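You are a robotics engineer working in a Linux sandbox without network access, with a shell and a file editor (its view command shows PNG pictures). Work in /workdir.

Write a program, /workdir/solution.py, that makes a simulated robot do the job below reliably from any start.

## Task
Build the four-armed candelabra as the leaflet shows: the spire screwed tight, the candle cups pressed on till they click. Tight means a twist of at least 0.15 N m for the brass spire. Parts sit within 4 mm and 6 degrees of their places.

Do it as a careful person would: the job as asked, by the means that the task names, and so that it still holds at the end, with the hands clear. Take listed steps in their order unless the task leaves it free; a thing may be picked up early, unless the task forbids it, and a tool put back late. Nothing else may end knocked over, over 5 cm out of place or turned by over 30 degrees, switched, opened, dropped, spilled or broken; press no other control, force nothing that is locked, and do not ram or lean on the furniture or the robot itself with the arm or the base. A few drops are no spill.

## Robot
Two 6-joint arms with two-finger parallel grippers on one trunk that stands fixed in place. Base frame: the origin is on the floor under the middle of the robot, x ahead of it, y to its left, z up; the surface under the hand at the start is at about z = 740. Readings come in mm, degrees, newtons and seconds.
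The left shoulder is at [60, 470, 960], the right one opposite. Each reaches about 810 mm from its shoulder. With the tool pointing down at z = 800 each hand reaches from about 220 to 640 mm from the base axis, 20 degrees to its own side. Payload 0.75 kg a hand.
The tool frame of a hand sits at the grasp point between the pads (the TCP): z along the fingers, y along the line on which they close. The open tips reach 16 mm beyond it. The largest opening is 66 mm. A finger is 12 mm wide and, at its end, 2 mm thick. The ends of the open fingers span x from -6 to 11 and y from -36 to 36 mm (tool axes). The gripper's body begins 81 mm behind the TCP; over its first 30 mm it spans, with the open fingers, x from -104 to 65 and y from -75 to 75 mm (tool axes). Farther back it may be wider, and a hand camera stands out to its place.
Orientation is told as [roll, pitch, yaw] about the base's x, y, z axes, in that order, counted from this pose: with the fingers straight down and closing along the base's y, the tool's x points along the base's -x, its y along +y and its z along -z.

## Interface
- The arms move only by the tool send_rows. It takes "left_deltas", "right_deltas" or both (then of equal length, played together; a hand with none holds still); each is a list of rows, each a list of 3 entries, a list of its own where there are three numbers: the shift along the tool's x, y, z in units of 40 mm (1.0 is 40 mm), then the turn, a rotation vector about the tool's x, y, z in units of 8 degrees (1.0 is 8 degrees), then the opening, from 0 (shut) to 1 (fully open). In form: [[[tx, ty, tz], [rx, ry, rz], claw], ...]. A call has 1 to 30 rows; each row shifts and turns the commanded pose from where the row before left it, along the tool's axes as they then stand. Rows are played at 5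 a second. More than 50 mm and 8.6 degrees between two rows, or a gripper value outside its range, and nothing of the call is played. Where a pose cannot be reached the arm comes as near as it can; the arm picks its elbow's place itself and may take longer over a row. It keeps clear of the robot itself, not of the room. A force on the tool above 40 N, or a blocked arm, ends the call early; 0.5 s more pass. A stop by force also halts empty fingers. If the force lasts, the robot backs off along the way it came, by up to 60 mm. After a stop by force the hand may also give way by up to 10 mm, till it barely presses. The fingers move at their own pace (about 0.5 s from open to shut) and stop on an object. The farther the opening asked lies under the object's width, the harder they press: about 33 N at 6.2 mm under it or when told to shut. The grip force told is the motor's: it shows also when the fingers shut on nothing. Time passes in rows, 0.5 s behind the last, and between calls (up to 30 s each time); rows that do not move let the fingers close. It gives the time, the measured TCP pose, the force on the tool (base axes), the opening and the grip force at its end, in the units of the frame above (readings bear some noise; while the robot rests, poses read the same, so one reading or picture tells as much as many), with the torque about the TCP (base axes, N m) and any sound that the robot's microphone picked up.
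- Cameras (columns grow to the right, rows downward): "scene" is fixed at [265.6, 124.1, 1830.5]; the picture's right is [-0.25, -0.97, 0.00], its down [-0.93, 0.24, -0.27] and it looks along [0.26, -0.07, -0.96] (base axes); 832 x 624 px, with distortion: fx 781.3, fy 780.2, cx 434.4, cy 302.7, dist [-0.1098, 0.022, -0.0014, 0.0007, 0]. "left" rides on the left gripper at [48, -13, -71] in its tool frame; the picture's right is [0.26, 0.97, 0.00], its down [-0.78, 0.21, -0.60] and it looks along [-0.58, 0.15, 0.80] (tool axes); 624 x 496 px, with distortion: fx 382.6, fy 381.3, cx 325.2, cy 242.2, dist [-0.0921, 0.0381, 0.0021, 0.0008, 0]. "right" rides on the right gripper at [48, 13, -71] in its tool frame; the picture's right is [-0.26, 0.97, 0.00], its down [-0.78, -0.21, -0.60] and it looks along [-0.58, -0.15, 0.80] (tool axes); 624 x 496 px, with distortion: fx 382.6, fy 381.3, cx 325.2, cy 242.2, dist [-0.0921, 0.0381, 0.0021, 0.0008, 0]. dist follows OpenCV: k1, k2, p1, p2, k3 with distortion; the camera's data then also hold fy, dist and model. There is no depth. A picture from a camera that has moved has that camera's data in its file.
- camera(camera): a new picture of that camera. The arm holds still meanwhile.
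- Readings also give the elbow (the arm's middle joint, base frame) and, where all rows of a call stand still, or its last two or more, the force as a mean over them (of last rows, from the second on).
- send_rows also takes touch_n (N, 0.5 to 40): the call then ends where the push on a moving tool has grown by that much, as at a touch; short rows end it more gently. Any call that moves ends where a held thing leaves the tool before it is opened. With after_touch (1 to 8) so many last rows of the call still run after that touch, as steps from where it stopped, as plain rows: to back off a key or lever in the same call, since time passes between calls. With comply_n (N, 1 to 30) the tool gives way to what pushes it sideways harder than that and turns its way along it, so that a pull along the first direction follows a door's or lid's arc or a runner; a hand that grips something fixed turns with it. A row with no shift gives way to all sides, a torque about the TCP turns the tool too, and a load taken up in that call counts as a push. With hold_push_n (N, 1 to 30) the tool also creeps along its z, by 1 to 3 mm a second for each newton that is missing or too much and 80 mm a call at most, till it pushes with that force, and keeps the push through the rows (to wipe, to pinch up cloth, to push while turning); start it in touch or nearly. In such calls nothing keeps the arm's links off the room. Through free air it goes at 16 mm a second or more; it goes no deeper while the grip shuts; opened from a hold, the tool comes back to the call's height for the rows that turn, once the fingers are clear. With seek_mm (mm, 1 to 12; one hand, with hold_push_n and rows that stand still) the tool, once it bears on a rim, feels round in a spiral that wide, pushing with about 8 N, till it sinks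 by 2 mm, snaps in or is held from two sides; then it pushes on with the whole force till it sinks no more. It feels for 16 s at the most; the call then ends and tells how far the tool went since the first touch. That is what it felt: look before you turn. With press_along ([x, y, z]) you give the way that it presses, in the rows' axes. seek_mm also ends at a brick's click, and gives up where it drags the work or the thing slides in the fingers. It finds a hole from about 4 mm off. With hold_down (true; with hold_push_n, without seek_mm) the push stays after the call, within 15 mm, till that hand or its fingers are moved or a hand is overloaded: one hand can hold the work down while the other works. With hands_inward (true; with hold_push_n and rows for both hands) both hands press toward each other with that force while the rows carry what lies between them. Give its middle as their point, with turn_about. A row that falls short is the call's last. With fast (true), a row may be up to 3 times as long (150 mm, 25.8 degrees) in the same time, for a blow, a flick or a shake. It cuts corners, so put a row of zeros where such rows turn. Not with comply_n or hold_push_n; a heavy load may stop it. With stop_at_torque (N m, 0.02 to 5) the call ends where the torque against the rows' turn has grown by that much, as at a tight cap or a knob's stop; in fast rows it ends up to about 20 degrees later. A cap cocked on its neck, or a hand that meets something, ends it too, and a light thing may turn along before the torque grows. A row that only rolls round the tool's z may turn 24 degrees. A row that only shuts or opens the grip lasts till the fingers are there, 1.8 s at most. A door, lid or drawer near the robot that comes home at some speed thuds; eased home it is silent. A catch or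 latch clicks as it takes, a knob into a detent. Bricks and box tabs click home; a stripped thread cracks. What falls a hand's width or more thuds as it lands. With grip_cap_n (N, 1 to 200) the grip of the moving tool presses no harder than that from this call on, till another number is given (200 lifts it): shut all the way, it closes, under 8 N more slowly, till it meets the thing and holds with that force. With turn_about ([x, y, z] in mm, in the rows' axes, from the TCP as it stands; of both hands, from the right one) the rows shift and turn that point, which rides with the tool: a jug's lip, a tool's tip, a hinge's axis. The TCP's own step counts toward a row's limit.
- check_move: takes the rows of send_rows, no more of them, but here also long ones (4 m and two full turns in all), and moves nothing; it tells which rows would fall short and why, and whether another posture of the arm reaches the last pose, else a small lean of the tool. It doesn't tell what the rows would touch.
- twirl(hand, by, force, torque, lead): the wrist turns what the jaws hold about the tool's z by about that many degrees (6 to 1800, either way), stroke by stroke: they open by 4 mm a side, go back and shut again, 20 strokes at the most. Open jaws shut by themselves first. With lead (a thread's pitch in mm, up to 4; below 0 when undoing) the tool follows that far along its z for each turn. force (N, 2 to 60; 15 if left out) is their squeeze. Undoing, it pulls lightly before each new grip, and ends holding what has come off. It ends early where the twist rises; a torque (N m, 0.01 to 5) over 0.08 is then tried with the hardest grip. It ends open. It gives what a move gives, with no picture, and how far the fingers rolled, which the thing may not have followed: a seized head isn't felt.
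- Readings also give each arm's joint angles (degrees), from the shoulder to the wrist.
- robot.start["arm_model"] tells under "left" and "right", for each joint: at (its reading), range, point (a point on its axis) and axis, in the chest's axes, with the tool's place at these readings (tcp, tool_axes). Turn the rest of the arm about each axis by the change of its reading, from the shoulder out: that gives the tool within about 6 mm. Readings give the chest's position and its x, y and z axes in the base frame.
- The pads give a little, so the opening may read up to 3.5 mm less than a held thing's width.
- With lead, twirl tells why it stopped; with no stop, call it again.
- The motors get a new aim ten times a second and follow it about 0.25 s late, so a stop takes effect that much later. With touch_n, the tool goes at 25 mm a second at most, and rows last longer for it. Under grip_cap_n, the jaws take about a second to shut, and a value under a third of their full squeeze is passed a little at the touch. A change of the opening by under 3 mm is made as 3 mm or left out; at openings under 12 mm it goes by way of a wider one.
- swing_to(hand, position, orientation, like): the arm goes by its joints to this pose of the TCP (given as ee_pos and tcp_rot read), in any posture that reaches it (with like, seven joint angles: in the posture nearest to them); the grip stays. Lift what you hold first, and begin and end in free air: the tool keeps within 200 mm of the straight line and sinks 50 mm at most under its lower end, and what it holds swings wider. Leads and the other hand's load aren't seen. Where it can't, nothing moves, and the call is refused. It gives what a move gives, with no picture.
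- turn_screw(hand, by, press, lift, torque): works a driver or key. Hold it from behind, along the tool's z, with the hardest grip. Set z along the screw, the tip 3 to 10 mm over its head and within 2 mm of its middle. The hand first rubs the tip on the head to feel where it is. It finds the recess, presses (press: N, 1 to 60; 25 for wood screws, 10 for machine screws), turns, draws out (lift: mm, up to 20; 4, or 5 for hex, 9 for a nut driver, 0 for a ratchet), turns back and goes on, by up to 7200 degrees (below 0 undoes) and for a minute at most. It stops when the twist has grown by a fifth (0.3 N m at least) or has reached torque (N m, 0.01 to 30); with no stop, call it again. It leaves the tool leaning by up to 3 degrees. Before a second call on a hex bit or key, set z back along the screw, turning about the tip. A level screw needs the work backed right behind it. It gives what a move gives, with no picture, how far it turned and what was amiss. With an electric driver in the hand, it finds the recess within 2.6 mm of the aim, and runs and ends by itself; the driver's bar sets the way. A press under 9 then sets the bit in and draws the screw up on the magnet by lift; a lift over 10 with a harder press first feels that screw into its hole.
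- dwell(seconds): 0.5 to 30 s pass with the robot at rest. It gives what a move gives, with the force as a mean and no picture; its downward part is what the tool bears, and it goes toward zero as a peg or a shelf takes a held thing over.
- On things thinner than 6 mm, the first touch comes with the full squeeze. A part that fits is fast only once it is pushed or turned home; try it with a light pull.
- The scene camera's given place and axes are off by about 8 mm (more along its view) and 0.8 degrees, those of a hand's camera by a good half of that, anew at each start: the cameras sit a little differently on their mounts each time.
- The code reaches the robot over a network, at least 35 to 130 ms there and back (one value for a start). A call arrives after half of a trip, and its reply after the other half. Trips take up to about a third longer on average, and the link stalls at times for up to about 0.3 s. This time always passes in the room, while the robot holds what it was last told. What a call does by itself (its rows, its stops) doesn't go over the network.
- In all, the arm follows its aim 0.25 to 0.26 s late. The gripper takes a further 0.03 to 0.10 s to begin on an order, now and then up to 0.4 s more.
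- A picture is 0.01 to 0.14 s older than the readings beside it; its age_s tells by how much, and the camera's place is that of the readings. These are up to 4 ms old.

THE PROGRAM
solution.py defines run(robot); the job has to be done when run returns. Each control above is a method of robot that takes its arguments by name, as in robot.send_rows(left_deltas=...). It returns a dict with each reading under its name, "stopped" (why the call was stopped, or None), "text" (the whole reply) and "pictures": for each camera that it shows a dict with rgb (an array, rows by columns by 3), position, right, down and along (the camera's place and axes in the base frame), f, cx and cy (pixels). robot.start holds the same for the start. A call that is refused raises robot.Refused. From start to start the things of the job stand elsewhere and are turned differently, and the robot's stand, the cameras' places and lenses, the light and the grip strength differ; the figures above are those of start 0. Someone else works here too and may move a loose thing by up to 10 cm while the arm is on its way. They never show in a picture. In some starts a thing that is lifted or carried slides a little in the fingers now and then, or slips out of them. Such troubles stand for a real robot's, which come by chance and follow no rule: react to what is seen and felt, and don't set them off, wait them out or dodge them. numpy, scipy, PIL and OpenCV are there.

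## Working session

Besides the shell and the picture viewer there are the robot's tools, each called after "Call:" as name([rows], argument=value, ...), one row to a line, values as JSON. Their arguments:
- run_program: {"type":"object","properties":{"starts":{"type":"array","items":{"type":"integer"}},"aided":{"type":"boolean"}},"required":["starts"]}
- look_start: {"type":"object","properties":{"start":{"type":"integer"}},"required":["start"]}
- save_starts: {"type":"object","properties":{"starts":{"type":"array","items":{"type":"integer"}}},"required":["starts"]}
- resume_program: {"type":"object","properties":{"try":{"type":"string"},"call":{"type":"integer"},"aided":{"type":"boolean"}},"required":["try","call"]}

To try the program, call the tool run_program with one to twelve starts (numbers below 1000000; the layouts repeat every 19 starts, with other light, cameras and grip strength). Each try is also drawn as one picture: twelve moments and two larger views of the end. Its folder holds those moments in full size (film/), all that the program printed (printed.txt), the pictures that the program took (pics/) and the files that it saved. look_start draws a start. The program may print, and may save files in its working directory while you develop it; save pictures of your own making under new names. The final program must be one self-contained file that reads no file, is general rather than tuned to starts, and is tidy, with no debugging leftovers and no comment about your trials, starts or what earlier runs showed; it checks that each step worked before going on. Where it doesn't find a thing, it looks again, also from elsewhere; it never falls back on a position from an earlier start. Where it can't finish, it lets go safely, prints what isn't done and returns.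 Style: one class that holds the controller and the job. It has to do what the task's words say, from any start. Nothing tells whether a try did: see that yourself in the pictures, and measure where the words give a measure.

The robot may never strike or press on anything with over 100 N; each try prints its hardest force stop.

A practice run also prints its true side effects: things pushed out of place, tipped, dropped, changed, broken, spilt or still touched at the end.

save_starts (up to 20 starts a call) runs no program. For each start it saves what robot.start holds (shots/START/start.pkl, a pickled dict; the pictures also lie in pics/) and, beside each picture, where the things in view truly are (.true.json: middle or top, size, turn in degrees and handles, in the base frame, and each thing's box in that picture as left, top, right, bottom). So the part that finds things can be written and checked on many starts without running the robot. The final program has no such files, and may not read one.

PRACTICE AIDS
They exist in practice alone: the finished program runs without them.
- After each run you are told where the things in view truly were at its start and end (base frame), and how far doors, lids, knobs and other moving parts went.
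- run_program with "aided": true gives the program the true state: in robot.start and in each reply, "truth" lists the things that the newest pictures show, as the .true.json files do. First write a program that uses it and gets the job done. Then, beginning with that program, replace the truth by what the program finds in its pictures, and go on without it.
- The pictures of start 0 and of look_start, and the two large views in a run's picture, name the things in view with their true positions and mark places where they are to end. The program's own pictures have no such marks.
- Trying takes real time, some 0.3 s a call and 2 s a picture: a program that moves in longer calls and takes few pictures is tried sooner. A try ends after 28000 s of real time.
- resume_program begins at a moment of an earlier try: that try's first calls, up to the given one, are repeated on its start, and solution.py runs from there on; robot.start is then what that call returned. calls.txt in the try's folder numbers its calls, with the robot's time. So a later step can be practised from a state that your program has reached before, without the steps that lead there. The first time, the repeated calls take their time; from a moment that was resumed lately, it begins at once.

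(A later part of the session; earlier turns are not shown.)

View /workdir/runs/002_start1/pics/000_scene.png

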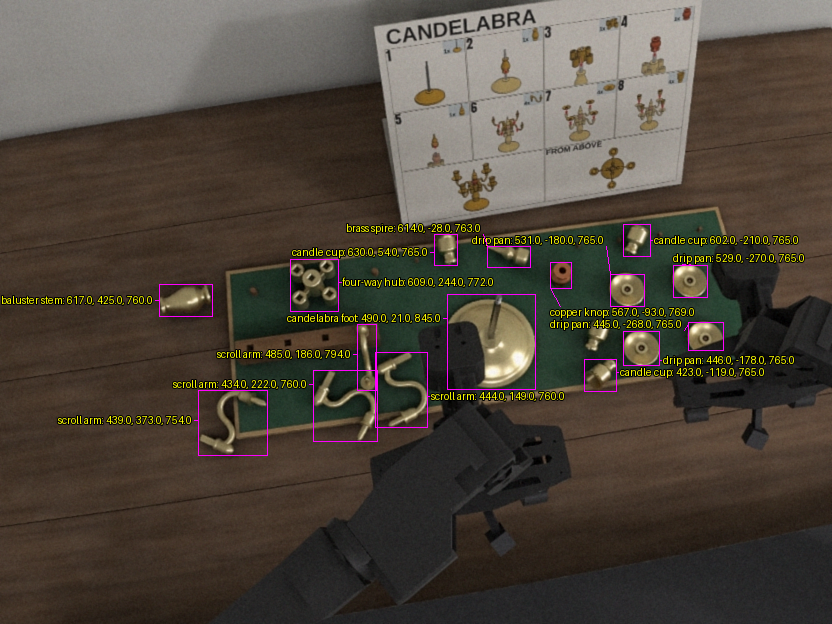

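```bash
cd /workdir; mkdir -p dev view; cat > dev/mont.py <<'E'
import pickle, numpy as np, cv2, json
def load(i): return pickle.load(open(f'/workdir/shots/{i}/start.pkl','rb'))
ims=[load(i)['pictures']['scene']['rgb'] for i in range(19)]
for k in range(5):
    g=ims[4*k:4*k+4]
    while len(g)<4: g.append(np.zeros_like(g[0]))
    g=[np.ascontiguousarray(np.clip(255*(x/255.)**0.75,0,255).astype(np.uint8)) for x in g]
    for j,x in enumerate(g): cv2.putText(x,str(4*k+j),(10,30),0,1,(255,255,0),2)
    m=np.vstack([np.hstack(g[:2]),np.hstack(g[2:])])
    cv2.imwrite(f'/workdir/view/m{k}.png',m[:,:,::-1])
for i in range(19):
    T={}
    print('---',i, load(i)['pictures']['scene']['position'])
    for c in ['scene','left','right']:
        for t in json.load(open(f'/workdir/shots/{i}/pics/000_{c}.true.json'))['things']:
            T[(t['name'],tuple(t['centre']))]=t
    for k in sorted(T): 
        t=T[k]; print('  ',t['name'],t['centre'],t['size'],t['yaw'],t['tilt'],{a:b for a,b in t.items() if a not in('name','centre','size','yaw','tilt','box','foot_top_z')} or '')
E
python3 dev/mont.py
```

```text
--- 0 [ 265.6  124.1 1830.5]
   baluster stem [566.0, 341.0, 785.0] [38.0, 38.0, 66.0] -148.0 0 
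   brass spire [563.0, 116.0, 762.0] [24.0, 24.0, 58.0] 52.0 97 
   candelabra foot [481.0, 10.0, 845.0] [126.0, 126.0, 185.0] -88.0 0 
   candle cup [474.0, -96.0, 765.0] [31.0, 31.0, 38.0] -173.0 78 
   candle cup [541.0, -111.0, 765.0] [31.0, 31.0, 38.0] -99.0 78 
   candle cup [616.0, -187.0, 771.0] [31.0, 31.0, 38.0] -88.0 0 
   copper knop [617.0, -91.0, 769.0] [29.0, 29.0, 34.0] 166.0 0 
   drip pan [451.0, -181.0, 765.0] [48.0, 48.0, 10.0] -88.0 0 
   drip pan [453.0, -271.0, 765.0] [48.0, 48.0, 10.0] -88.0 0 
   drip pan [536.0, -179.0, 765.0] [48.0, 48.0, 10.0] -88.0 0 
   drip pan [538.0, -269.0, 765.0] [48.0, 48.0, 10.0] -88.0 0 
   four-way hub [595.0, 248.0, 772.0] [77.0, 77.0, 40.0] -43.0 0 
   scroll arm [394.0, 266.0, 756.0] [90.0, 19.0, 68.0] -106.0 103 
   scroll arm [409.0, 400.0, 754.0] [90.0, 19.0, 68.0] -75.0 82 
   scroll arm [427.0, 113.0, 756.0] [90.0, 19.0, 68.0] 178.0 98 
   scroll arm [431.0, 351.0, 761.0] [90.0, 19.0, 68.0] 100.0 93 
--- 1 [ 194.2  143.5 1759.9]
   baluster stem [617.0, 425.0, 760.0] [38.0, 38.0, 66.0] -170.0 80 
   brass spire [614.0, -28.0, 763.0] [24.0, 24.0, 58.0] -16.0 92 
   candelabra foot [490.0, 21.0, 845.0] [126.0, 126.0, 185.0] 89.0 0 
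   candle cup [423.0, -119.0, 765.0] [31.0, 31.0, 38.0] -36.0 78 
   candle cup [602.0, -210.0, 765.0] [31.0, 31.0, 38.0] 123.0 78 
   candle cup [630.0, 54.0, 765.0] [31.0, 31.0, 38.0] -156.0 78 
   copper knop [567.0, -93.0, 769.0] [29.0, 29.0, 34.0] 164.0 0 
   drip pan [445.0, -268.0, 765.0] [48.0, 48.0, 10.0] -91.0 0 
   drip pan [446.0, -178.0, 765.0] [48.0, 48.0, 10.0] -91.0 0 
   drip pan [529.0, -270.0, 765.0] [48.0, 48.0, 10.0] -91.0 0 
   drip pan [531.0, -180.0, 765.0] [48.0, 48.0, 10.0] -91.0 0 
   four-way hub [609.0, 244.0, 772.0] [77.0, 77.0, 40.0] -46.0 0 
   scroll arm [434.0, 222.0, 760.0] [90.0, 19.0, 68.0] -124.0 88 
   scroll arm [439.0, 373.0, 754.0] [90.0, 19.0, 68.0] -31.0 82 
   scroll arm [444.0, 149.0, 760.0] [90.0, 19.0, 68.0] -162.0 90 
   scroll arm [485.0, 186.0, 794.0] [90.0, 19.0, 68.0] 179.0 3 
--- 2 [-534.1 -931.  1761.8]
   baluster stem [633.0, 353.0, 785.0] [38.0, 38.0, 66.0] -41.0 0 
   brass spire [558.0, 104.0, 762.0] [24.0, 24.0, 58.0] 127.0 97 
   candelabra foot [520.0, -41.0, 845.0] [126.0, 126.0, 185.0] -79.0 0 
   candle cup [595.0, -332.0, 765.0] [31.0, 31.0, 38.0] 53.0 78 
   candle cup [630.0, -39.0, 765.0] [31.0, 31.0, 38.0] 122.0 78 
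   candle cup [641.0, 36.0, 765.0] [31.0, 31.0, 38.0] 156.0 78 
   copper knop [552.0, 150.0, 769.0] [29.0, 29.0, 34.0] -176.0 0 
   drip pan [454.0, -194.0, 765.0] [48.0, 48.0, 10.0] -89.0 0 
   drip pan [456.0, -284.0, 765.0] [48.0, 48.0, 10.0] -89.0 0 
   drip pan [539.0, -193.0, 765.0] [48.0, 48.0, 10.0] -89.0 0 
   drip pan [541.0, -283.0, 765.0] [48.0, 48.0, 10.0] -89.0 0 
   four-way hub [464.0, 363.0, 771.0] [77.0, 77.0, 40.0] 174.0 18 
   scroll arm [402.0, 159.0, 757.0] [90.0, 19.0, 68.0] 98.0 63 
   scroll arm [480.0, 221.0, 794.0] [90.0, 19.0, 68.0] -179.0 3 
   scroll arm [508.0, 92.0, 760.0] [90.0, 19.0, 68.0] 113.0 82 
   scroll arm [628.0, 219.0, 758.0] [90.0, 19.0, 68.0] 153.0 93 
--- 3 [ 219.3   44.1 1811.1]
   baluster stem [484.0, 359.0, 773.0] [38.0, 38.0, 66.0] 86.0 0 
   brass spire [536.0, 60.0, 762.0] [24.0, 24.0, 58.0] 100.0 97 
   candelabra foot [481.0, -72.0, 845.0] [126.0, 126.0, 185.0] 119.0 0 
   candle cup [626.0, -313.0, 765.0] [31.0, 31.0, 38.0] 11.0 78 
   candle cup [640.0, -55.0, 765.0] [31.0, 31.0, 38.0] 175.0 78 
   candle cup [676.0, -138.0, 752.0] [31.0, 31.0, 38.0] 5.0 78 
   copper knop [549.0, 145.0, 769.0] [29.0, 29.0, 34.0] -1.0 0 
   drip pan [450.0, -208.0, 765.0] [48.0, 48.0, 10.0] -88.0 0 
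   drip pan [453.0, -298.0, 765.0] [48.0, 48.0, 10.0] -88.0 0 
   drip pan [535.0, -205.0, 765.0] [48.0, 48.0, 10.0] -88.0 0 
   drip pan [538.0, -295.0, 765.0] [48.0, 48.0, 10.0] -88.0 0 
   four-way hub [623.0, 227.0, 772.0] [77.0, 77.0, 40.0] 99.0 0 
   scroll arm [389.0, 224.0, 757.0] [90.0, 19.0, 68.0] 98.0 63 
   scroll arm [390.0, 71.0, 755.0] [90.0, 19.0, 68.0] -5.0 89 
   scroll arm [466.0, 308.0, 794.0] [90.0, 19.0, 68.0] -178.0 3 
   scroll arm [588.0, 330.0, 760.0] [90.0, 19.0, 68.0] 19.0 82 
--- 4 [ 138.2  148.5 1842. ]
   baluster stem [611.0, 316.0, 785.0] [38.0, 38.0, 66.0] -90.0 0 
   brass spire [570.0, 59.0, 762.0] [24.0, 24.0, 58.0] -9.0 97 
   candelabra foot [389.0, 35.0, 842.0] [126.0, 126.0, 185.0] 48.0 10 
   candle cup [561.0, -18.0, 765.0] [31.0, 31.0, 38.0] 51.0 78 
   candle cup [621.0, 23.0, 765.0] [31.0, 31.0, 38.0] 9.0 78 
   candle cup [660.0, -256.0, 759.0] [31.0, 31.0, 38.0] 47.0 100 
   copper knop [599.0, 139.0, 769.0] [29.0, 29.0, 34.0] 81.0 0 
   drip pan [451.0, -284.0, 765.0] [48.0, 48.0, 10.0] -90.0 0 
   drip pan [451.0, -194.0, 765.0] [48.0, 48.0, 10.0] -90.0 0 
   drip pan [536.0, -284.0, 765.0] [48.0, 48.0, 10.0] -90.0 0 
   drip pan [536.0, -194.0, 765.0] [48.0, 48.0, 10.0] -90.0 0 
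   four-way hub [606.0, 231.0, 772.0] [77.0, 77.0, 40.0] -45.0 0 
   scroll arm [403.0, -129.0, 755.0] [90.0, 19.0, 68.0] 34.0 84 
   scroll arm [477.0, 429.0, 748.0] [90.0, 19.0, 68.0] -24.0 82 
   scroll arm [483.0, 221.0, 794.0] [90.0, 19.0, 68.0] -180.0 3 
   scroll arm [483.0, 271.0, 794.0] [90.0, 19.0, 68.0] -180.0 3 
--- 5 [ 255.3  138.5 1814. ]
   baluster stem [575.0, 352.0, 785.0] [38.0, 38.0, 66.0] 42.0 0 
   brass spire [668.0, 85.0, 753.0] [24.0, 24.0, 58.0] -55.0 88 
   candelabra foot [412.0, -12.0, 845.0] [126.0, 126.0, 185.0] -39.0 0 
   candle cup [611.0, -70.0, 765.0] [31.0, 31.0, 38.0] -24.0 78 
   candle cup [662.0, -298.0, 759.0] [31.0, 31.0, 38.0] 27.0 100 
   candle cup [687.0, -190.0, 753.0] [31.0, 31.0, 38.0] -131.0 78 
   copper knop [550.0, 124.0, 769.0] [29.0, 29.0, 34.0] 3.0 0 
   drip pan [451.0, -284.0, 765.0] [48.0, 48.0, 10.0] -90.0 0 
   drip pan [451.0, -194.0, 765.0] [48.0, 48.0, 10.0] -90.0 0 
   drip pan [536.0, -284.0, 765.0] [48.0, 48.0, 10.0] -90.0 0 
   drip pan [536.0, -194.0, 765.0] [48.0, 48.0, 10.0] -90.0 0 
   four-way hub [606.0, 231.0, 772.0] [77.0, 77.0, 40.0] -45.0 0 
   scroll arm [435.0, 172.0, 758.0] [90.0, 19.0, 68.0] 21.0 85 
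   scroll arm [483.0, 221.0, 794.0] [90.0, 19.0, 68.0] 180.0 3 
   scroll arm [483.0, 271.0, 794.0] [90.0, 19.0, 68.0] 180.0 3 
   scroll arm [492.0, 336.0, 760.0] [90.0, 19.0, 68.0] -134.0 82 
--- 6 [ 191.1  171.5 1808.1]
   baluster stem [515.0, 433.0, 758.0] [38.0, 38.0, 66.0] 178.0 98 
   brass spire [627.0, 39.0, 763.0] [24.0, 24.0, 58.0] 166.0 92 
   candelabra foot [424.0, 62.0, 845.0] [126.0, 126.0, 185.0] 154.0 0 
   candle cup [616.0, -204.0, 771.0] [31.0, 31.0, 38.0] -90.0 0 
   candle cup [624.0, -26.0, 765.0] [31.0, 31.0, 38.0] 53.0 78 
   candle cup [687.0, -287.0, 753.0] [31.0, 31.0, 38.0] -31.0 78 
   copper knop [546.0, -13.0, 769.0] [29.0, 29.0, 34.0] 136.0 0 
   drip pan [451.0, -284.0, 765.0] [48.0, 48.0, 10.0] -90.0 0 
   drip pan [451.0, -194.0, 765.0] [48.0, 48.0, 10.0] -90.0 0 
   drip pan [536.0, -284.0, 765.0] [48.0, 48.0, 10.0] -90.0 0 
   drip pan [536.0, -194.0, 765.0] [48.0, 48.0, 10.0] -90.0 0 
   four-way hub [606.0, 231.0, 772.0] [77.0, 77.0, 40.0] -45.0 0 
   scroll arm [439.0, 333.0, 760.0] [90.0, 19.0, 68.0] 172.0 83 
   scroll arm [454.0, 193.0, 760.0] [90.0, 19.0, 68.0] 165.0 82 
   scroll arm [483.0, 271.0, 794.0] [90.0, 19.0, 68.0] -180.0 3 
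   scroll arm [630.0, 330.0, 756.0] [90.0, 19.0, 68.0] 93.0 99 
--- 7 [ 285.  -309.3 1770.8]
   baluster stem [441.0, 325.0, 773.0] [38.0, 38.0, 66.0] -162.0 0 
   brass spire [613.0, -97.0, 763.0] [24.0, 24.0, 58.0] 74.0 92 
   candelabra foot [507.0, -108.0, 845.0] [126.0, 126.0, 185.0] 171.0 0 
   candle cup [573.0, -428.0, 758.0] [31.0, 31.0, 38.0] -104.0 56 
   candle cup [596.0, -311.0, 765.0] [31.0, 31.0, 38.0] 114.0 81 
   candle cup [613.0, 21.0, 765.0] [31.0, 31.0, 38.0] 146.0 78 
   copper knop [540.0, 77.0, 769.0] [29.0, 29.0, 34.0] -91.0 0 
   drip pan [451.0, -334.0, 765.0] [48.0, 48.0, 10.0] -90.0 0 
   drip pan [451.0, -244.0, 765.0] [48.0, 48.0, 10.0] -90.0 0 
   drip pan [536.0, -334.0, 765.0] [48.0, 48.0, 10.0] -90.0 0 
   drip pan [536.0, -244.0, 765.0] [48.0, 48.0, 10.0] -90.0 0 
   four-way hub [606.0, 181.0, 772.0] [77.0, 77.0, 40.0] -45.0 0 
   scroll arm [402.0, 128.0, 755.0] [90.0, 19.0, 68.0] -12.0 91 
   scroll arm [483.0, 54.0, 760.0] [90.0, 19.0, 68.0] 160.0 82 
   scroll arm [507.0, 269.0, 781.0] [90.0, 19.0, 68.0] 79.0 23 
   scroll arm [614.0, 312.0, 757.0] [90.0, 19.0, 68.0] 72.0 75 
--- 8 [ 232.3  141.3 1888.6]
   baluster stem [658.0, 351.0, 773.0] [38.0, 38.0, 66.0] -27.0 0 
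   brass spire [575.0, 28.0, 762.0] [24.0, 24.0, 58.0] 20.0 97 
   candelabra foot [408.0, -19.0, 845.0] [126.0, 126.0, 185.0] -49.0 0 
   candle cup [447.0, -384.0, 753.0] [31.0, 31.0, 38.0] -65.0 78 
   candle cup [559.0, -112.0, 765.0] [31.0, 31.0, 38.0] -84.0 78 
   candle cup [590.0, -206.0, 764.0] [31.0, 31.0, 38.0] -80.0 78 
   copper knop [641.0, 32.0, 769.0] [29.0, 29.0, 34.0] -146.0 0 
   drip pan [448.0, -192.0, 765.0] [48.0, 48.0, 10.0] -89.0 0 
   drip pan [449.0, -282.0, 765.0] [48.0, 48.0, 10.0] -89.0 0 
   drip pan [533.0, -191.0, 765.0] [48.0, 48.0, 10.0] -89.0 0 
   drip pan [534.0, -281.0, 765.0] [48.0, 48.0, 10.0] -89.0 0 
   four-way hub [562.0, 349.0, 772.0] [77.0, 77.0, 40.0] 97.0 0 
   scroll arm [355.0, 276.0, 748.0] [90.0, 19.0, 68.0] 52.0 82 
   scroll arm [439.0, 236.0, 760.0] [90.0, 19.0, 68.0] -58.0 82 
   scroll arm [471.0, 404.0, 748.0] [90.0, 19.0, 68.0] -50.0 82 
   scroll arm [473.0, 273.0, 794.0] [90.0, 19.0, 68.0] -179.0 3 
--- 9 [ 275.7  170.1 1822.4]
   baluster stem [593.0, 330.0, 785.0] [38.0, 38.0, 66.0] -124.0 0 
   brass spire [591.0, 61.0, 762.0] [24.0, 24.0, 58.0] -135.0 97 
   candelabra foot [455.0, -37.0, 845.0] [126.0, 126.0, 185.0] -7.0 0 
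   candle cup [598.0, -74.0, 765.0] [31.0, 31.0, 38.0] 59.0 78 
   candle cup [627.0, -184.0, 765.0] [31.0, 31.0, 38.0] -3.0 78 
   candle cup [646.0, -390.0, 753.0] [31.0, 31.0, 38.0] -165.0 78 
   copper knop [618.0, 107.0, 769.0] [29.0, 29.0, 34.0] -44.0 0 
   drip pan [451.0, -284.0, 765.0] [48.0, 48.0, 10.0] -90.0 0 
   drip pan [451.0, -194.0, 765.0] [48.0, 48.0, 10.0] -90.0 0 
   drip pan [536.0, -284.0, 765.0] [48.0, 48.0, 10.0] -90.0 0 
   drip pan [536.0, -194.0, 765.0] [48.0, 48.0, 10.0] -90.0 0 
   four-way hub [606.0, 231.0, 772.0] [77.0, 77.0, 40.0] -45.0 0 
   scroll arm [388.0, 248.0, 778.0] [90.0, 19.0, 68.0] -8.0 6 
   scroll arm [446.0, 106.0, 760.0] [90.0, 19.0, 68.0] 162.0 82 
   scroll arm [452.0, 343.0, 757.0] [90.0, 19.0, 68.0] -70.0 86 
   scroll arm [483.0, 171.0, 794.0] [90.0, 19.0, 68.0] 180.0 3 
--- 10 [ 167.8   28.6 1794.7]
   baluster stem [328.0, 184.0, 758.0] [38.0, 38.0, 66.0] 110.0 98 
   brass spire [599.0, -173.0, 763.0] [24.0, 24.0, 58.0] 176.0 92 
   candelabra foot [388.0, -98.0, 842.0] [126.0, 126.0, 185.0] -122.0 10 
   candle cup [393.0, -238.0, 757.0] [31.0, 31.0, 38.0] -131.0 62 
   candle cup [534.0, -67.0, 765.0] [31.0, 31.0, 38.0] -120.0 78 
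   candle cup [620.0, 30.0, 764.0] [31.0, 31.0, 38.0] 85.0 78 
   copper knop [531.0, 18.0, 769.0] [29.0, 29.0, 34.0] -97.0 0 
   drip pan [451.0, -384.0, 765.0] [48.0, 48.0, 10.0] -90.0 0 
   drip pan [451.0, -294.0, 765.0] [48.0, 48.0, 10.0] -90.0 0 
   drip pan [536.0, -384.0, 765.0] [48.0, 48.0, 10.0] -90.0 0 
   drip pan [536.0, -294.0, 765.0] [48.0, 48.0, 10.0] -90.0 0 
   four-way hub [606.0, 131.0, 772.0] [77.0, 77.0, 40.0] -45.0 0 
   scroll arm [437.0, 300.0, 748.0] [90.0, 19.0, 68.0] -106.0 82 
   scroll arm [442.0, 108.0, 760.0] [90.0, 19.0, 68.0] -97.0 82 
   scroll arm [483.0, 171.0, 794.0] [90.0, 19.0, 68.0] -180.0 3 
   scroll arm [583.0, 277.0, 754.0] [90.0, 19.0, 68.0] -51.0 82 
--- 11 [ 258.  -159.5 1878.6]
   baluster stem [744.0, 316.0, 758.0] [38.0, 38.0, 66.0] -109.0 98 
   brass spire [667.0, -57.0, 752.0] [24.0, 24.0, 58.0] 27.0 89 
   candelabra foot [452.0, -170.0, 845.0] [126.0, 126.0, 185.0] -95.0 0 
   candle cup [616.0, -364.0, 771.0] [31.0, 31.0, 38.0] -90.0 0 
   candle cup [643.0, -72.0, 764.0] [31.0, 31.0, 38.0] 141.0 78 
   candle cup [690.0, -92.0, 752.0] [31.0, 31.0, 38.0] 103.0 78 
   copper knop [565.0, -107.0, 769.0] [29.0, 29.0, 34.0] -31.0 0 
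   drip pan [451.0, -384.0, 765.0] [48.0, 48.0, 10.0] -90.0 0 
   drip pan [451.0, -294.0, 765.0] [48.0, 48.0, 10.0] -90.0 0 
   drip pan [536.0, -384.0, 765.0] [48.0, 48.0, 10.0] -90.0 0 
   drip pan [536.0, -294.0, 765.0] [48.0, 48.0, 10.0] -90.0 0 
   four-way hub [606.0, 131.0, 772.0] [77.0, 77.0, 40.0] -45.0 0 
   scroll arm [448.0, 149.0, 760.0] [90.0, 19.0, 68.0] 95.0 82 
   scroll arm [450.0, 60.0, 760.0] [90.0, 19.0, 68.0] -156.0 82 
   scroll arm [515.0, 299.0, 748.0] [90.0, 19.0, 68.0] -145.0 82 
   scroll arm [539.0, -49.0, 760.0] [90.0, 19.0, 68.0] 143.0 82 
--- 12 [ 218.7  301.1 1828.7]
   baluster stem [423.0, 419.0, 759.0] [38.0, 38.0, 66.0] -6.0 80 
   brass spire [580.0, 93.0, 762.0] [24.0, 24.0, 58.0] -132.0 97 
   candelabra foot [436.0, 34.0, 845.0] [126.0, 126.0, 185.0] 74.0 0 
   candle cup [541.0, -126.0, 765.0] [31.0, 31.0, 38.0] 82.0 78 
   candle cup [562.0, 34.0, 765.0] [31.0, 31.0, 38.0] -104.0 78 
   candle cup [611.0, -312.0, 765.0] [31.0, 31.0, 38.0] -73.0 78 
   copper knop [635.0, 29.0, 769.0] [29.0, 29.0, 34.0] -121.0 0 
   drip pan [451.0, -284.0, 765.0] [48.0, 48.0, 10.0] -90.0 0 
   drip pan [451.0, -194.0, 765.0] [48.0, 48.0, 10.0] -90.0 0 
   drip pan [536.0, -284.0, 765.0] [48.0, 48.0, 10.0] -90.0 0 
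   drip pan [536.0, -194.0, 765.0] [48.0, 48.0, 10.0] -90.0 0 
   four-way hub [606.0, 231.0, 772.0] [77.0, 77.0, 40.0] -45.0 0 
   scroll arm [414.0, 307.0, 757.0] [90.0, 19.0, 68.0] -25.0 87 
   scroll arm [483.0, 171.0, 794.0] [90.0, 19.0, 68.0] -180.0 3 
   scroll arm [483.0, 221.0, 794.0] [90.0, 19.0, 68.0] -180.0 3 
   scroll arm [578.0, 342.0, 755.0] [90.0, 19.0, 68.0] 76.0 95 
--- 13 [ 270.5  -17.6 1785.2]
   baluster stem [566.0, 339.0, 785.0] [38.0, 38.0, 66.0] 152.0 0 
   brass spire [543.0, -127.0, 762.0] [24.0, 24.0, 58.0] -69.0 97 
   candelabra foot [426.0, -47.0, 845.0] [126.0, 126.0, 185.0] -112.0 0 
   candle cup [439.0, -384.0, 753.0] [31.0, 31.0, 38.0] -121.0 78 
   candle cup [594.0, 27.0, 765.0] [31.0, 31.0, 38.0] -89.0 78 
   candle cup [657.0, 25.0, 759.0] [31.0, 31.0, 38.0] 55.0 100 
   copper knop [598.0, 129.0, 769.0] [29.0, 29.0, 34.0] 48.0 0 
   drip pan [438.0, -282.0, 765.0] [48.0, 48.0, 10.0] -92.0 0 
   drip pan [440.0, -192.0, 765.0] [48.0, 48.0, 10.0] -92.0 0 
   drip pan [523.0, -285.0, 765.0] [48.0, 48.0, 10.0] -92.0 0 
   drip pan [525.0, -195.0, 765.0] [48.0, 48.0, 10.0] -92.0 0 
   four-way hub [608.0, 228.0, 772.0] [77.0, 77.0, 40.0] -47.0 0 
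   scroll arm [366.0, 202.0, 748.0] [90.0, 19.0, 68.0] 74.0 82 
   scroll arm [462.0, 280.0, 760.0] [90.0, 19.0, 68.0] 123.0 82 
   scroll arm [485.0, 222.0, 794.0] [90.0, 19.0, 68.0] 178.0 3 
   scroll arm [505.0, 87.0, 760.0] [90.0, 19.0, 68.0] 153.0 82 
--- 14 [ 239.1  130.8 1767.7]
   baluster stem [718.0, 274.0, 758.0] [38.0, 38.0, 66.0] 85.0 98 
   brass spire [690.0, -201.0, 750.0] [24.0, 24.0, 58.0] 85.0 97 
   candelabra foot [394.0, -5.0, 843.0] [126.0, 126.0, 185.0] 100.0 12 
   candle cup [520.0, -145.0, 765.0] [31.0, 31.0, 38.0] 113.0 78 
   candle cup [531.0, -81.0, 765.0] [31.0, 31.0, 38.0] -162.0 78 
   candle cup [541.0, -431.0, 757.0] [31.0, 31.0, 38.0] -98.0 62 
   copper knop [622.0, -48.0, 769.0] [29.0, 29.0, 34.0] 17.0 0 
   drip pan [451.0, -334.0, 765.0] [48.0, 48.0, 10.0] -90.0 0 
   drip pan [451.0, -244.0, 765.0] [48.0, 48.0, 10.0] -90.0 0 
   drip pan [536.0, -334.0, 765.0] [48.0, 48.0, 10.0] -90.0 0 
   drip pan [536.0, -244.0, 765.0] [48.0, 48.0, 10.0] -90.0 0 
   four-way hub [606.0, 181.0, 772.0] [77.0, 77.0, 40.0] -45.0 0 
   scroll arm [394.0, 210.0, 754.0] [90.0, 19.0, 68.0] 19.0 84 
   scroll arm [483.0, 121.0, 794.0] [90.0, 19.0, 68.0] 180.0 3 
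   scroll arm [483.0, 171.0, 794.0] [90.0, 19.0, 68.0] 180.0 3 
   scroll arm [588.0, 294.0, 758.0] [90.0, 19.0, 68.0] -128.0 96 
--- 15 [  -4.5  243.1 2103.3]
   baluster stem [663.0, 374.0, 773.0] [38.0, 38.0, 66.0] -46.0 0 
   brass spire [582.0, -47.0, 763.0] [24.0, 24.0, 58.0] 127.0 92 
   candelabra foot [379.0, 24.0, 841.0] [126.0, 126.0, 185.0] 78.0 9 
   candle cup [633.0, 112.0, 765.0] [31.0, 31.0, 38.0] 64.0 78 
   candle cup [665.0, -369.0, 753.0] [31.0, 31.0, 38.0] 73.0 78 
   candle cup [671.0, -256.0, 753.0] [31.0, 31.0, 38.0] -118.0 78 
   copper knop [628.0, 15.0, 769.0] [29.0, 29.0, 34.0] -11.0 0 
   drip pan [451.0, -284.0, 765.0] [48.0, 48.0, 10.0] -90.0 0 
   drip pan [451.0, -194.0, 765.0] [48.0, 48.0, 10.0] -90.0 0 
   drip pan [536.0, -284.0, 765.0] [48.0, 48.0, 10.0] -90.0 0 
   drip pan [536.0, -194.0, 765.0] [48.0, 48.0, 10.0] -90.0 0 
   four-way hub [606.0, 231.0, 772.0] [77.0, 77.0, 40.0] -45.0 0 
   scroll arm [404.0, 307.0, 757.0] [90.0, 19.0, 68.0] 180.0 75 
   scroll arm [426.0, 285.0, 756.0] [90.0, 19.0, 68.0] -156.0 99 
   scroll arm [484.0, 221.0, 794.0] [90.0, 19.0, 68.0] 180.0 3 
   scroll arm [507.0, 340.0, 760.0] [90.0, 19.0, 68.0] 9.0 82 
--- 16 [  49.8  148.9 2069.1]
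   baluster stem [621.0, 238.0, 785.0] [38.0, 38.0, 66.0] -91.0 0 
   brass spire [640.0, -212.0, 763.0] [24.0, 24.0, 58.0] -7.0 92 
   candelabra foot [448.0, -72.0, 845.0] [126.0, 126.0, 185.0] 118.0 0 
   candle cup [430.0, -412.0, 765.0] [31.0, 31.0, 38.0] 139.0 78 
   candle cup [613.0, -282.0, 771.0] [31.0, 31.0, 38.0] -91.0 0 
   candle cup [622.0, -154.0, 765.0] [31.0, 31.0, 38.0] 85.0 78 
   copper knop [601.0, -98.0, 769.0] [29.0, 29.0, 34.0] 86.0 0 
   drip pan [446.0, -358.0, 765.0] [48.0, 48.0, 10.0] -91.0 0 
   drip pan [449.0, -268.0, 765.0] [48.0, 48.0, 10.0] -91.0 0 
   drip pan [531.0, -360.0, 765.0] [48.0, 48.0, 10.0] -91.0 0 
   drip pan [533.0, -270.0, 765.0] [48.0, 48.0, 10.0] -91.0 0 
   four-way hub [614.0, 153.0, 772.0] [77.0, 77.0, 40.0] -46.0 0 
   scroll arm [441.0, 93.0, 761.0] [90.0, 19.0, 68.0] 167.0 88 
   scroll arm [460.0, 58.0, 760.0] [90.0, 19.0, 68.0] 3.0 81 
   scroll arm [468.0, 259.0, 758.0] [90.0, 19.0, 68.0] -112.0 92 
   scroll arm [503.0, 309.0, 754.0] [90.0, 19.0, 68.0] -37.0 82 
--- 17 [  74.5  451.9 1620.9]
   baluster stem [488.0, 105.0, 785.0] [38.0, 38.0, 66.0] 108.0 0 
   brass spire [577.0, 181.0, 762.0] [24.0, 24.0, 58.0] 60.0 97 
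   candelabra foot [382.0, -43.0, 842.0] [126.0, 126.0, 185.0] -139.0 10 
   candle cup [549.0, -1.0, 765.0] [31.0, 31.0, 38.0] 95.0 78 
   candle cup [595.0, -85.0, 765.0] [31.0, 31.0, 38.0] -72.0 78 
   candle cup [658.0, -303.0, 757.0] [31.0, 31.0, 38.0] -9.0 61 
   copper knop [604.0, 25.0, 769.0] [29.0, 29.0, 34.0] 129.0 0 
   drip pan [440.0, -295.0, 765.0] [48.0, 48.0, 10.0] -91.0 0 
   drip pan [441.0, -205.0, 765.0] [48.0, 48.0, 10.0] -91.0 0 
   drip pan [525.0, -295.0, 765.0] [48.0, 48.0, 10.0] -91.0 0 
   drip pan [526.0, -206.0, 765.0] [48.0, 48.0, 10.0] -91.0 0 
   four-way hub [629.0, 318.0, 772.0] [77.0, 77.0, 40.0] 92.0 0 
   scroll arm [431.0, 213.0, 759.0] [90.0, 19.0, 68.0] 31.0 83 
   scroll arm [478.0, 160.0, 794.0] [90.0, 19.0, 68.0] 179.0 3 
   scroll arm [479.0, 336.0, 757.0] [90.0, 19.0, 68.0] -122.0 87 
   scroll arm [562.0, 295.0, 760.0] [90.0, 19.0, 68.0] 98.0 82 
--- 18 [ 277.8  206.4 1814.9]
   baluster stem [594.0, 323.0, 773.0] [38.0, 38.0, 66.0] 6.0 0 
   brass spire [596.0, 34.0, 763.0] [24.0, 24.0, 58.0] -140.0 92 
   candelabra foot [438.0, -92.0, 845.0] [126.0, 126.0, 185.0] -153.0 0 
   candle cup [601.0, -170.0, 765.0] [31.0, 31.0, 38.0] -47.0 78 
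   candle cup [663.0, -314.0, 759.0] [31.0, 31.0, 38.0] 15.0 100 
   candle cup [669.0, -213.0, 753.0] [31.0, 31.0, 38.0] 65.0 78 
   copper knop [558.0, 96.0, 769.0] [29.0, 29.0, 34.0] -15.0 0 
   drip pan [451.0, -334.0, 765.0] [48.0, 48.0, 10.0] -90.0 0 
   drip pan [451.0, -244.0, 765.0] [48.0, 48.0, 10.0] -90.0 0 
   drip pan [536.0, -334.0, 765.0] [48.0, 48.0, 10.0] -90.0 0 
   drip pan [536.0, -244.0, 765.0] [48.0, 48.0, 10.0] -90.0 0 
   four-way hub [659.0, 219.0, 770.0] [77.0, 77.0, 40.0] 176.0 17 
   scroll arm [445.0, 47.0, 760.0] [90.0, 19.0, 68.0] 137.0 82 
   scroll arm [483.0, 171.0, 794.0] [90.0, 19.0, 68.0] -180.0 3 
   scroll arm [487.0, 346.0, 748.0] [90.0, 19.0, 68.0] -166.0 82 
   scroll arm [573.0, 198.0, 760.0] [90.0, 19.0, 68.0] 106.0 82 
```

View /workdir/view/m0.png

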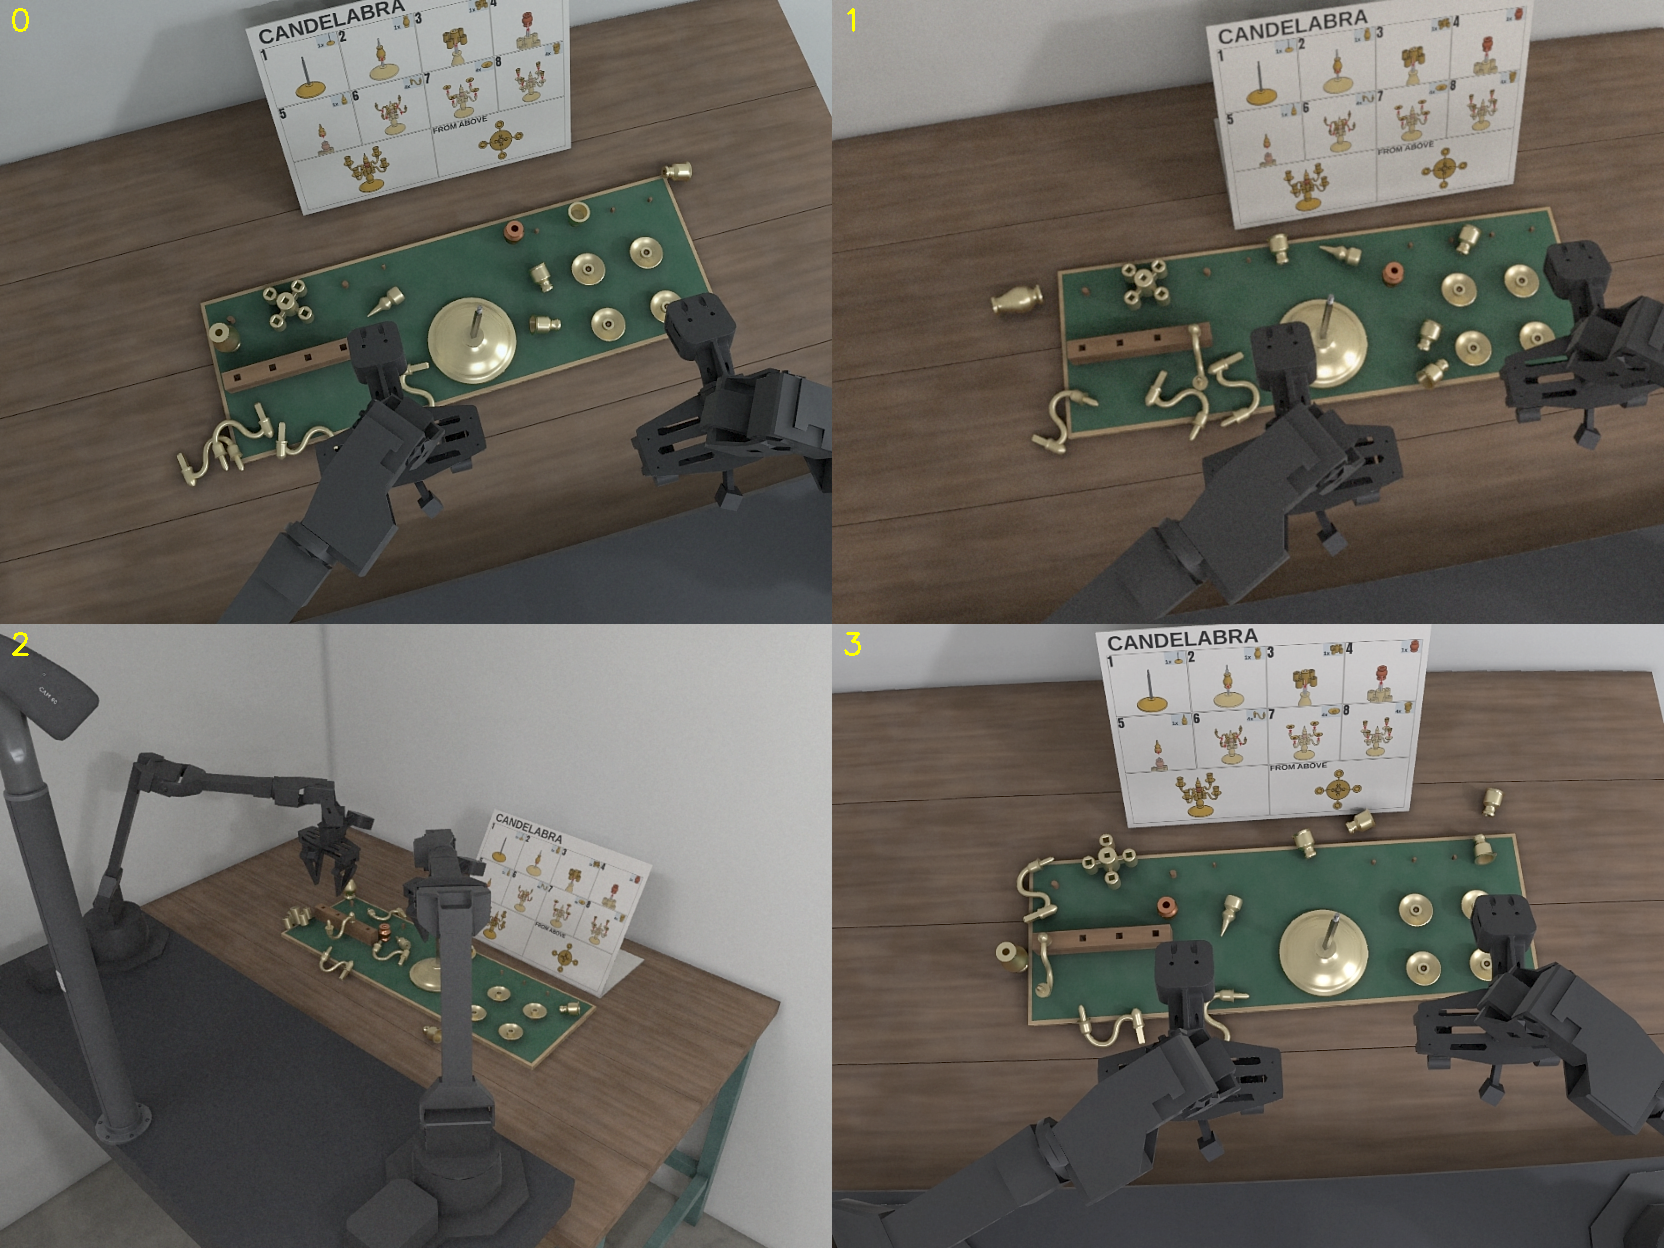

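View /workdir/view/m1.png

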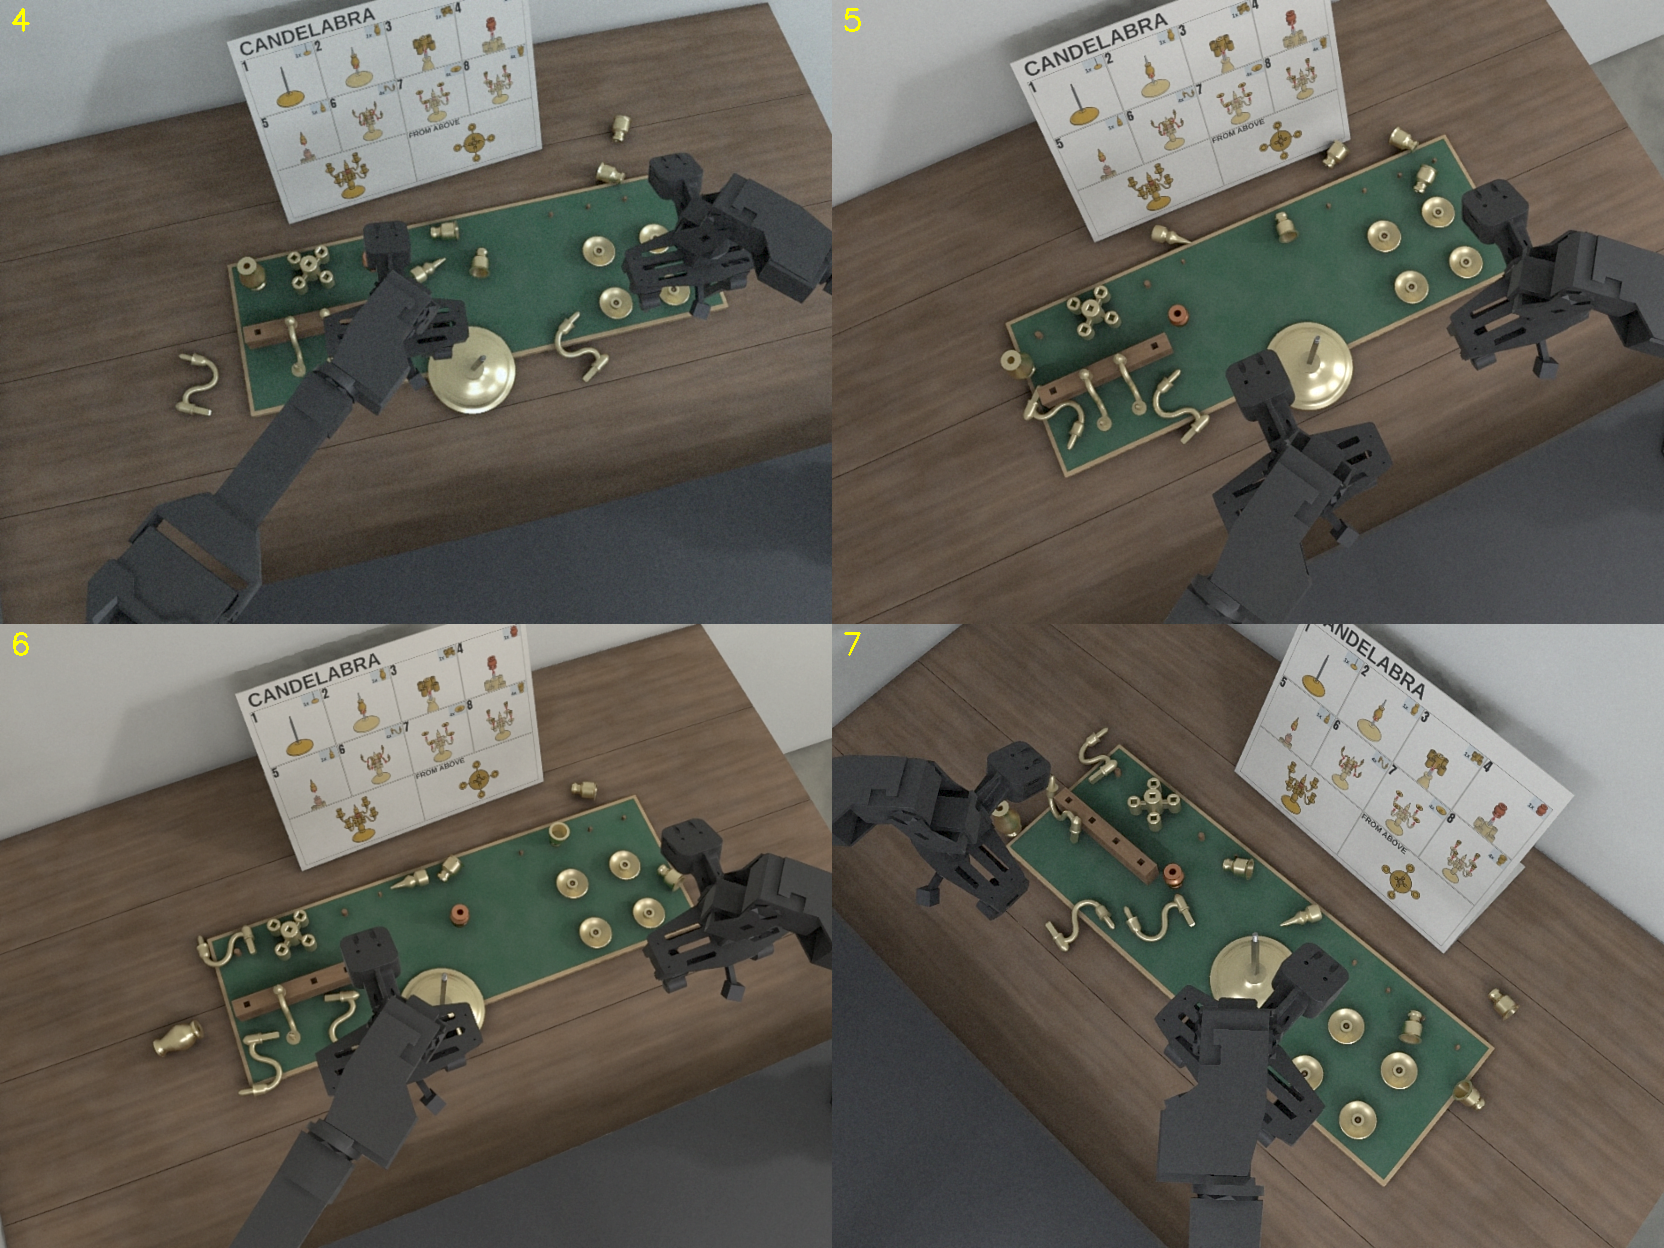

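```bash
cd /workdir; cat > dev/mont2.py <<'E'
import pickle, numpy as np, cv2, json
def load(i): return pickle.load(open(f'/workdir/shots/{i}/start.pkl','rb'))
g=[]
for i in range(8,19):
    x=load(i)['pictures']['scene']['rgb']
    x=np.ascontiguousarray(np.clip(255*(x/255.)**0.75,0,255).astype(np.uint8))
    x=cv2.resize(x,None,fx=.7,fy=.7,interpolation=cv2.INTER_AREA)
    cv2.putText(x,str(i),(10,30),0,1,(255,255,0),2); g.append(x)
g.append(np.zeros_like(g[0]))
m=np.vstack([np.hstack(g[3*k:3*k+3]) for k in range(4)])
cv2.imwrite('/workdir/view/m.png',m[:,:,::-1])
for i in range(19):
    s=load(i); print(i,s['chest position'],s['chest axes'][0],s['left_ee_pos'],s['right_ee_pos'],s['pictures']['left']['f'],s['pictures']['left']['dist'], s['pictures']['scene']['f'])
E
python3 dev/mont2.py
```

```text
0 [-0.1, 0.1, 959.9] [1.0, -0.0002, 0.0] [325.7, 137.9, 1028.9] [260.9, -125.3, 1093.6] 382.6 [-0.0921  0.0381  0.0021  0.0008  0.    ] 781.3
1 [0.2, -0.0, 960.0] [1.0, -0.0002, 0.0] [270.4, 102.7, 1068.8] [314.0, -161.8, 1029.9] 382.6 [-0.0921  0.0381  0.0021  0.0008  0.    ] 781.3
2 [0.1, 0.1, 959.9] [1.0, -0.0002, 0.0] [390.4, 145.5, 968.8] [383.7, -161.9, 969.2] 382.6 [-0.0921  0.0381  0.0021  0.0008  0.    ] 781.3
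3 [0.0, -0.1, 960.0] [1.0, 0.0, 0.0] [275.0, 92.7, 1076.2] [304.3, -180.5, 1065.7] 382.6 [-0.0921  0.0381  0.0021  0.0008  0.    ] 781.3
4 [-0.1, 0.0, 960.1] [1.0, 0.0, 0.0] [391.6, 142.7, 968.6] [374.8, -183.2, 1007.9] 382.6 [-0.0921  0.0381  0.0021  0.0008  0.    ] 781.3
5 [-0.1, 0.0, 960.0] [1.0, 0.0, 0.0] [274.1, 94.9, 1059.7] [315.0, -160.2, 1076.1] 382.6 [-0.0921  0.0381  0.0021  0.0008  0.    ] 762.7
6 [0.0, 0.1, 959.9] [1.0, 0.0, 0.0] [316.9, 157.8, 1043.3] [307.2, -175.1, 1061.2] 382.6 [-0.0921  0.0381  0.0021  0.0008  0.    ] 752.3
7 [0.0, -0.1, 960.0] [1.0, -0.0002, 0.0] [332.9, 118.8, 1040.0] [350.8, -226.9, 1069.9] 382.6 [-0.0921  0.0381  0.0021  0.0008  0.    ] 781.3
8 [0.0, 0.2, 959.9] [1.0, 0.0, 0.0] [322.6, 146.4, 1034.5] [302.4, -184.3, 1080.9] 382.6 [-0.0921  0.0381  0.0021  0.0008  0.    ] 781.3
9 [-0.0, 0.0, 959.8] [1.0, 0.0, 0.0] [319.6, 150.9, 1019.7] [263.0, -120.2, 1085.6] 382.6 [-0.0921  0.0381  0.0021  0.0008  0.    ] 771.1
10 [0.1, -0.1, 959.9] [1.0, 0.0, 0.0] [348.2, 57.2, 1006.3] [386.4, -324.7, 1053.8] 382.6 [-0.0921  0.0381  0.0021  0.0008  0.    ] 729.0
11 [0.0, 0.1, 960.1] [1.0, -0.0002, 0.0] [345.9, 68.8, 967.8] [293.3, -197.8, 1095.9] 382.6 [-0.0921  0.0381  0.0021  0.0008  0.    ] 735.3
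12 [0.0, -0.1, 959.9] [1.0, 0.0, 0.0] [329.3, 127.7, 991.8] [273.8, -93.0, 1077.2] 382.6 [-0.0921  0.0381  0.0021  0.0008  0.    ] 701.5
13 [-0.0, 0.0, 959.9] [1.0, -0.0002, 0.0] [285.7, 45.6, 1055.1] [312.4, -165.0, 1043.4] 382.6 [-0.0921  0.0381  0.0021  0.0008  0.    ] 714.6
14 [0.1, -0.1, 959.9] [1.0, -0.0002, 0.0] [342.3, 86.0, 968.7] [339.8, -243.5, 1096.9] 382.6 [-0.0921  0.0381  0.0021  0.0008  0.    ] 737.2
15 [-0.1, 0.1, 959.9] [1.0, -0.0002, 0.0] [336.3, 108.8, 1022.4] [317.8, -154.8, 1055.5] 382.6 [-0.0921  0.0381  0.0021  0.0008  0.    ] 781.3
16 [0.2, 0.0, 959.9] [1.0, -0.0002, 0.0] [284.0, 55.6, 1039.8] [349.1, -230.0, 1077.3] 382.6 [-0.0921  0.0381  0.0021  0.0008  0.    ] 781.3
17 [-0.1, -0.1, 960.1] [1.0, -0.0002, 0.0] [328.0, 132.5, 1037.1] [369.1, -193.9, 998.4] 382.6 [-0.0921  0.0381  0.0021  0.0008  0.    ] 716.0
18 [0.1, -0.0, 960.0] [1.0, 0.0, 0.0] [348.5, 56.5, 1028.8] [360.0, -211.9, 1028.6] 382.6 [-0.0921  0.0381  0.0021  0.0008  0.    ] 667.3
```

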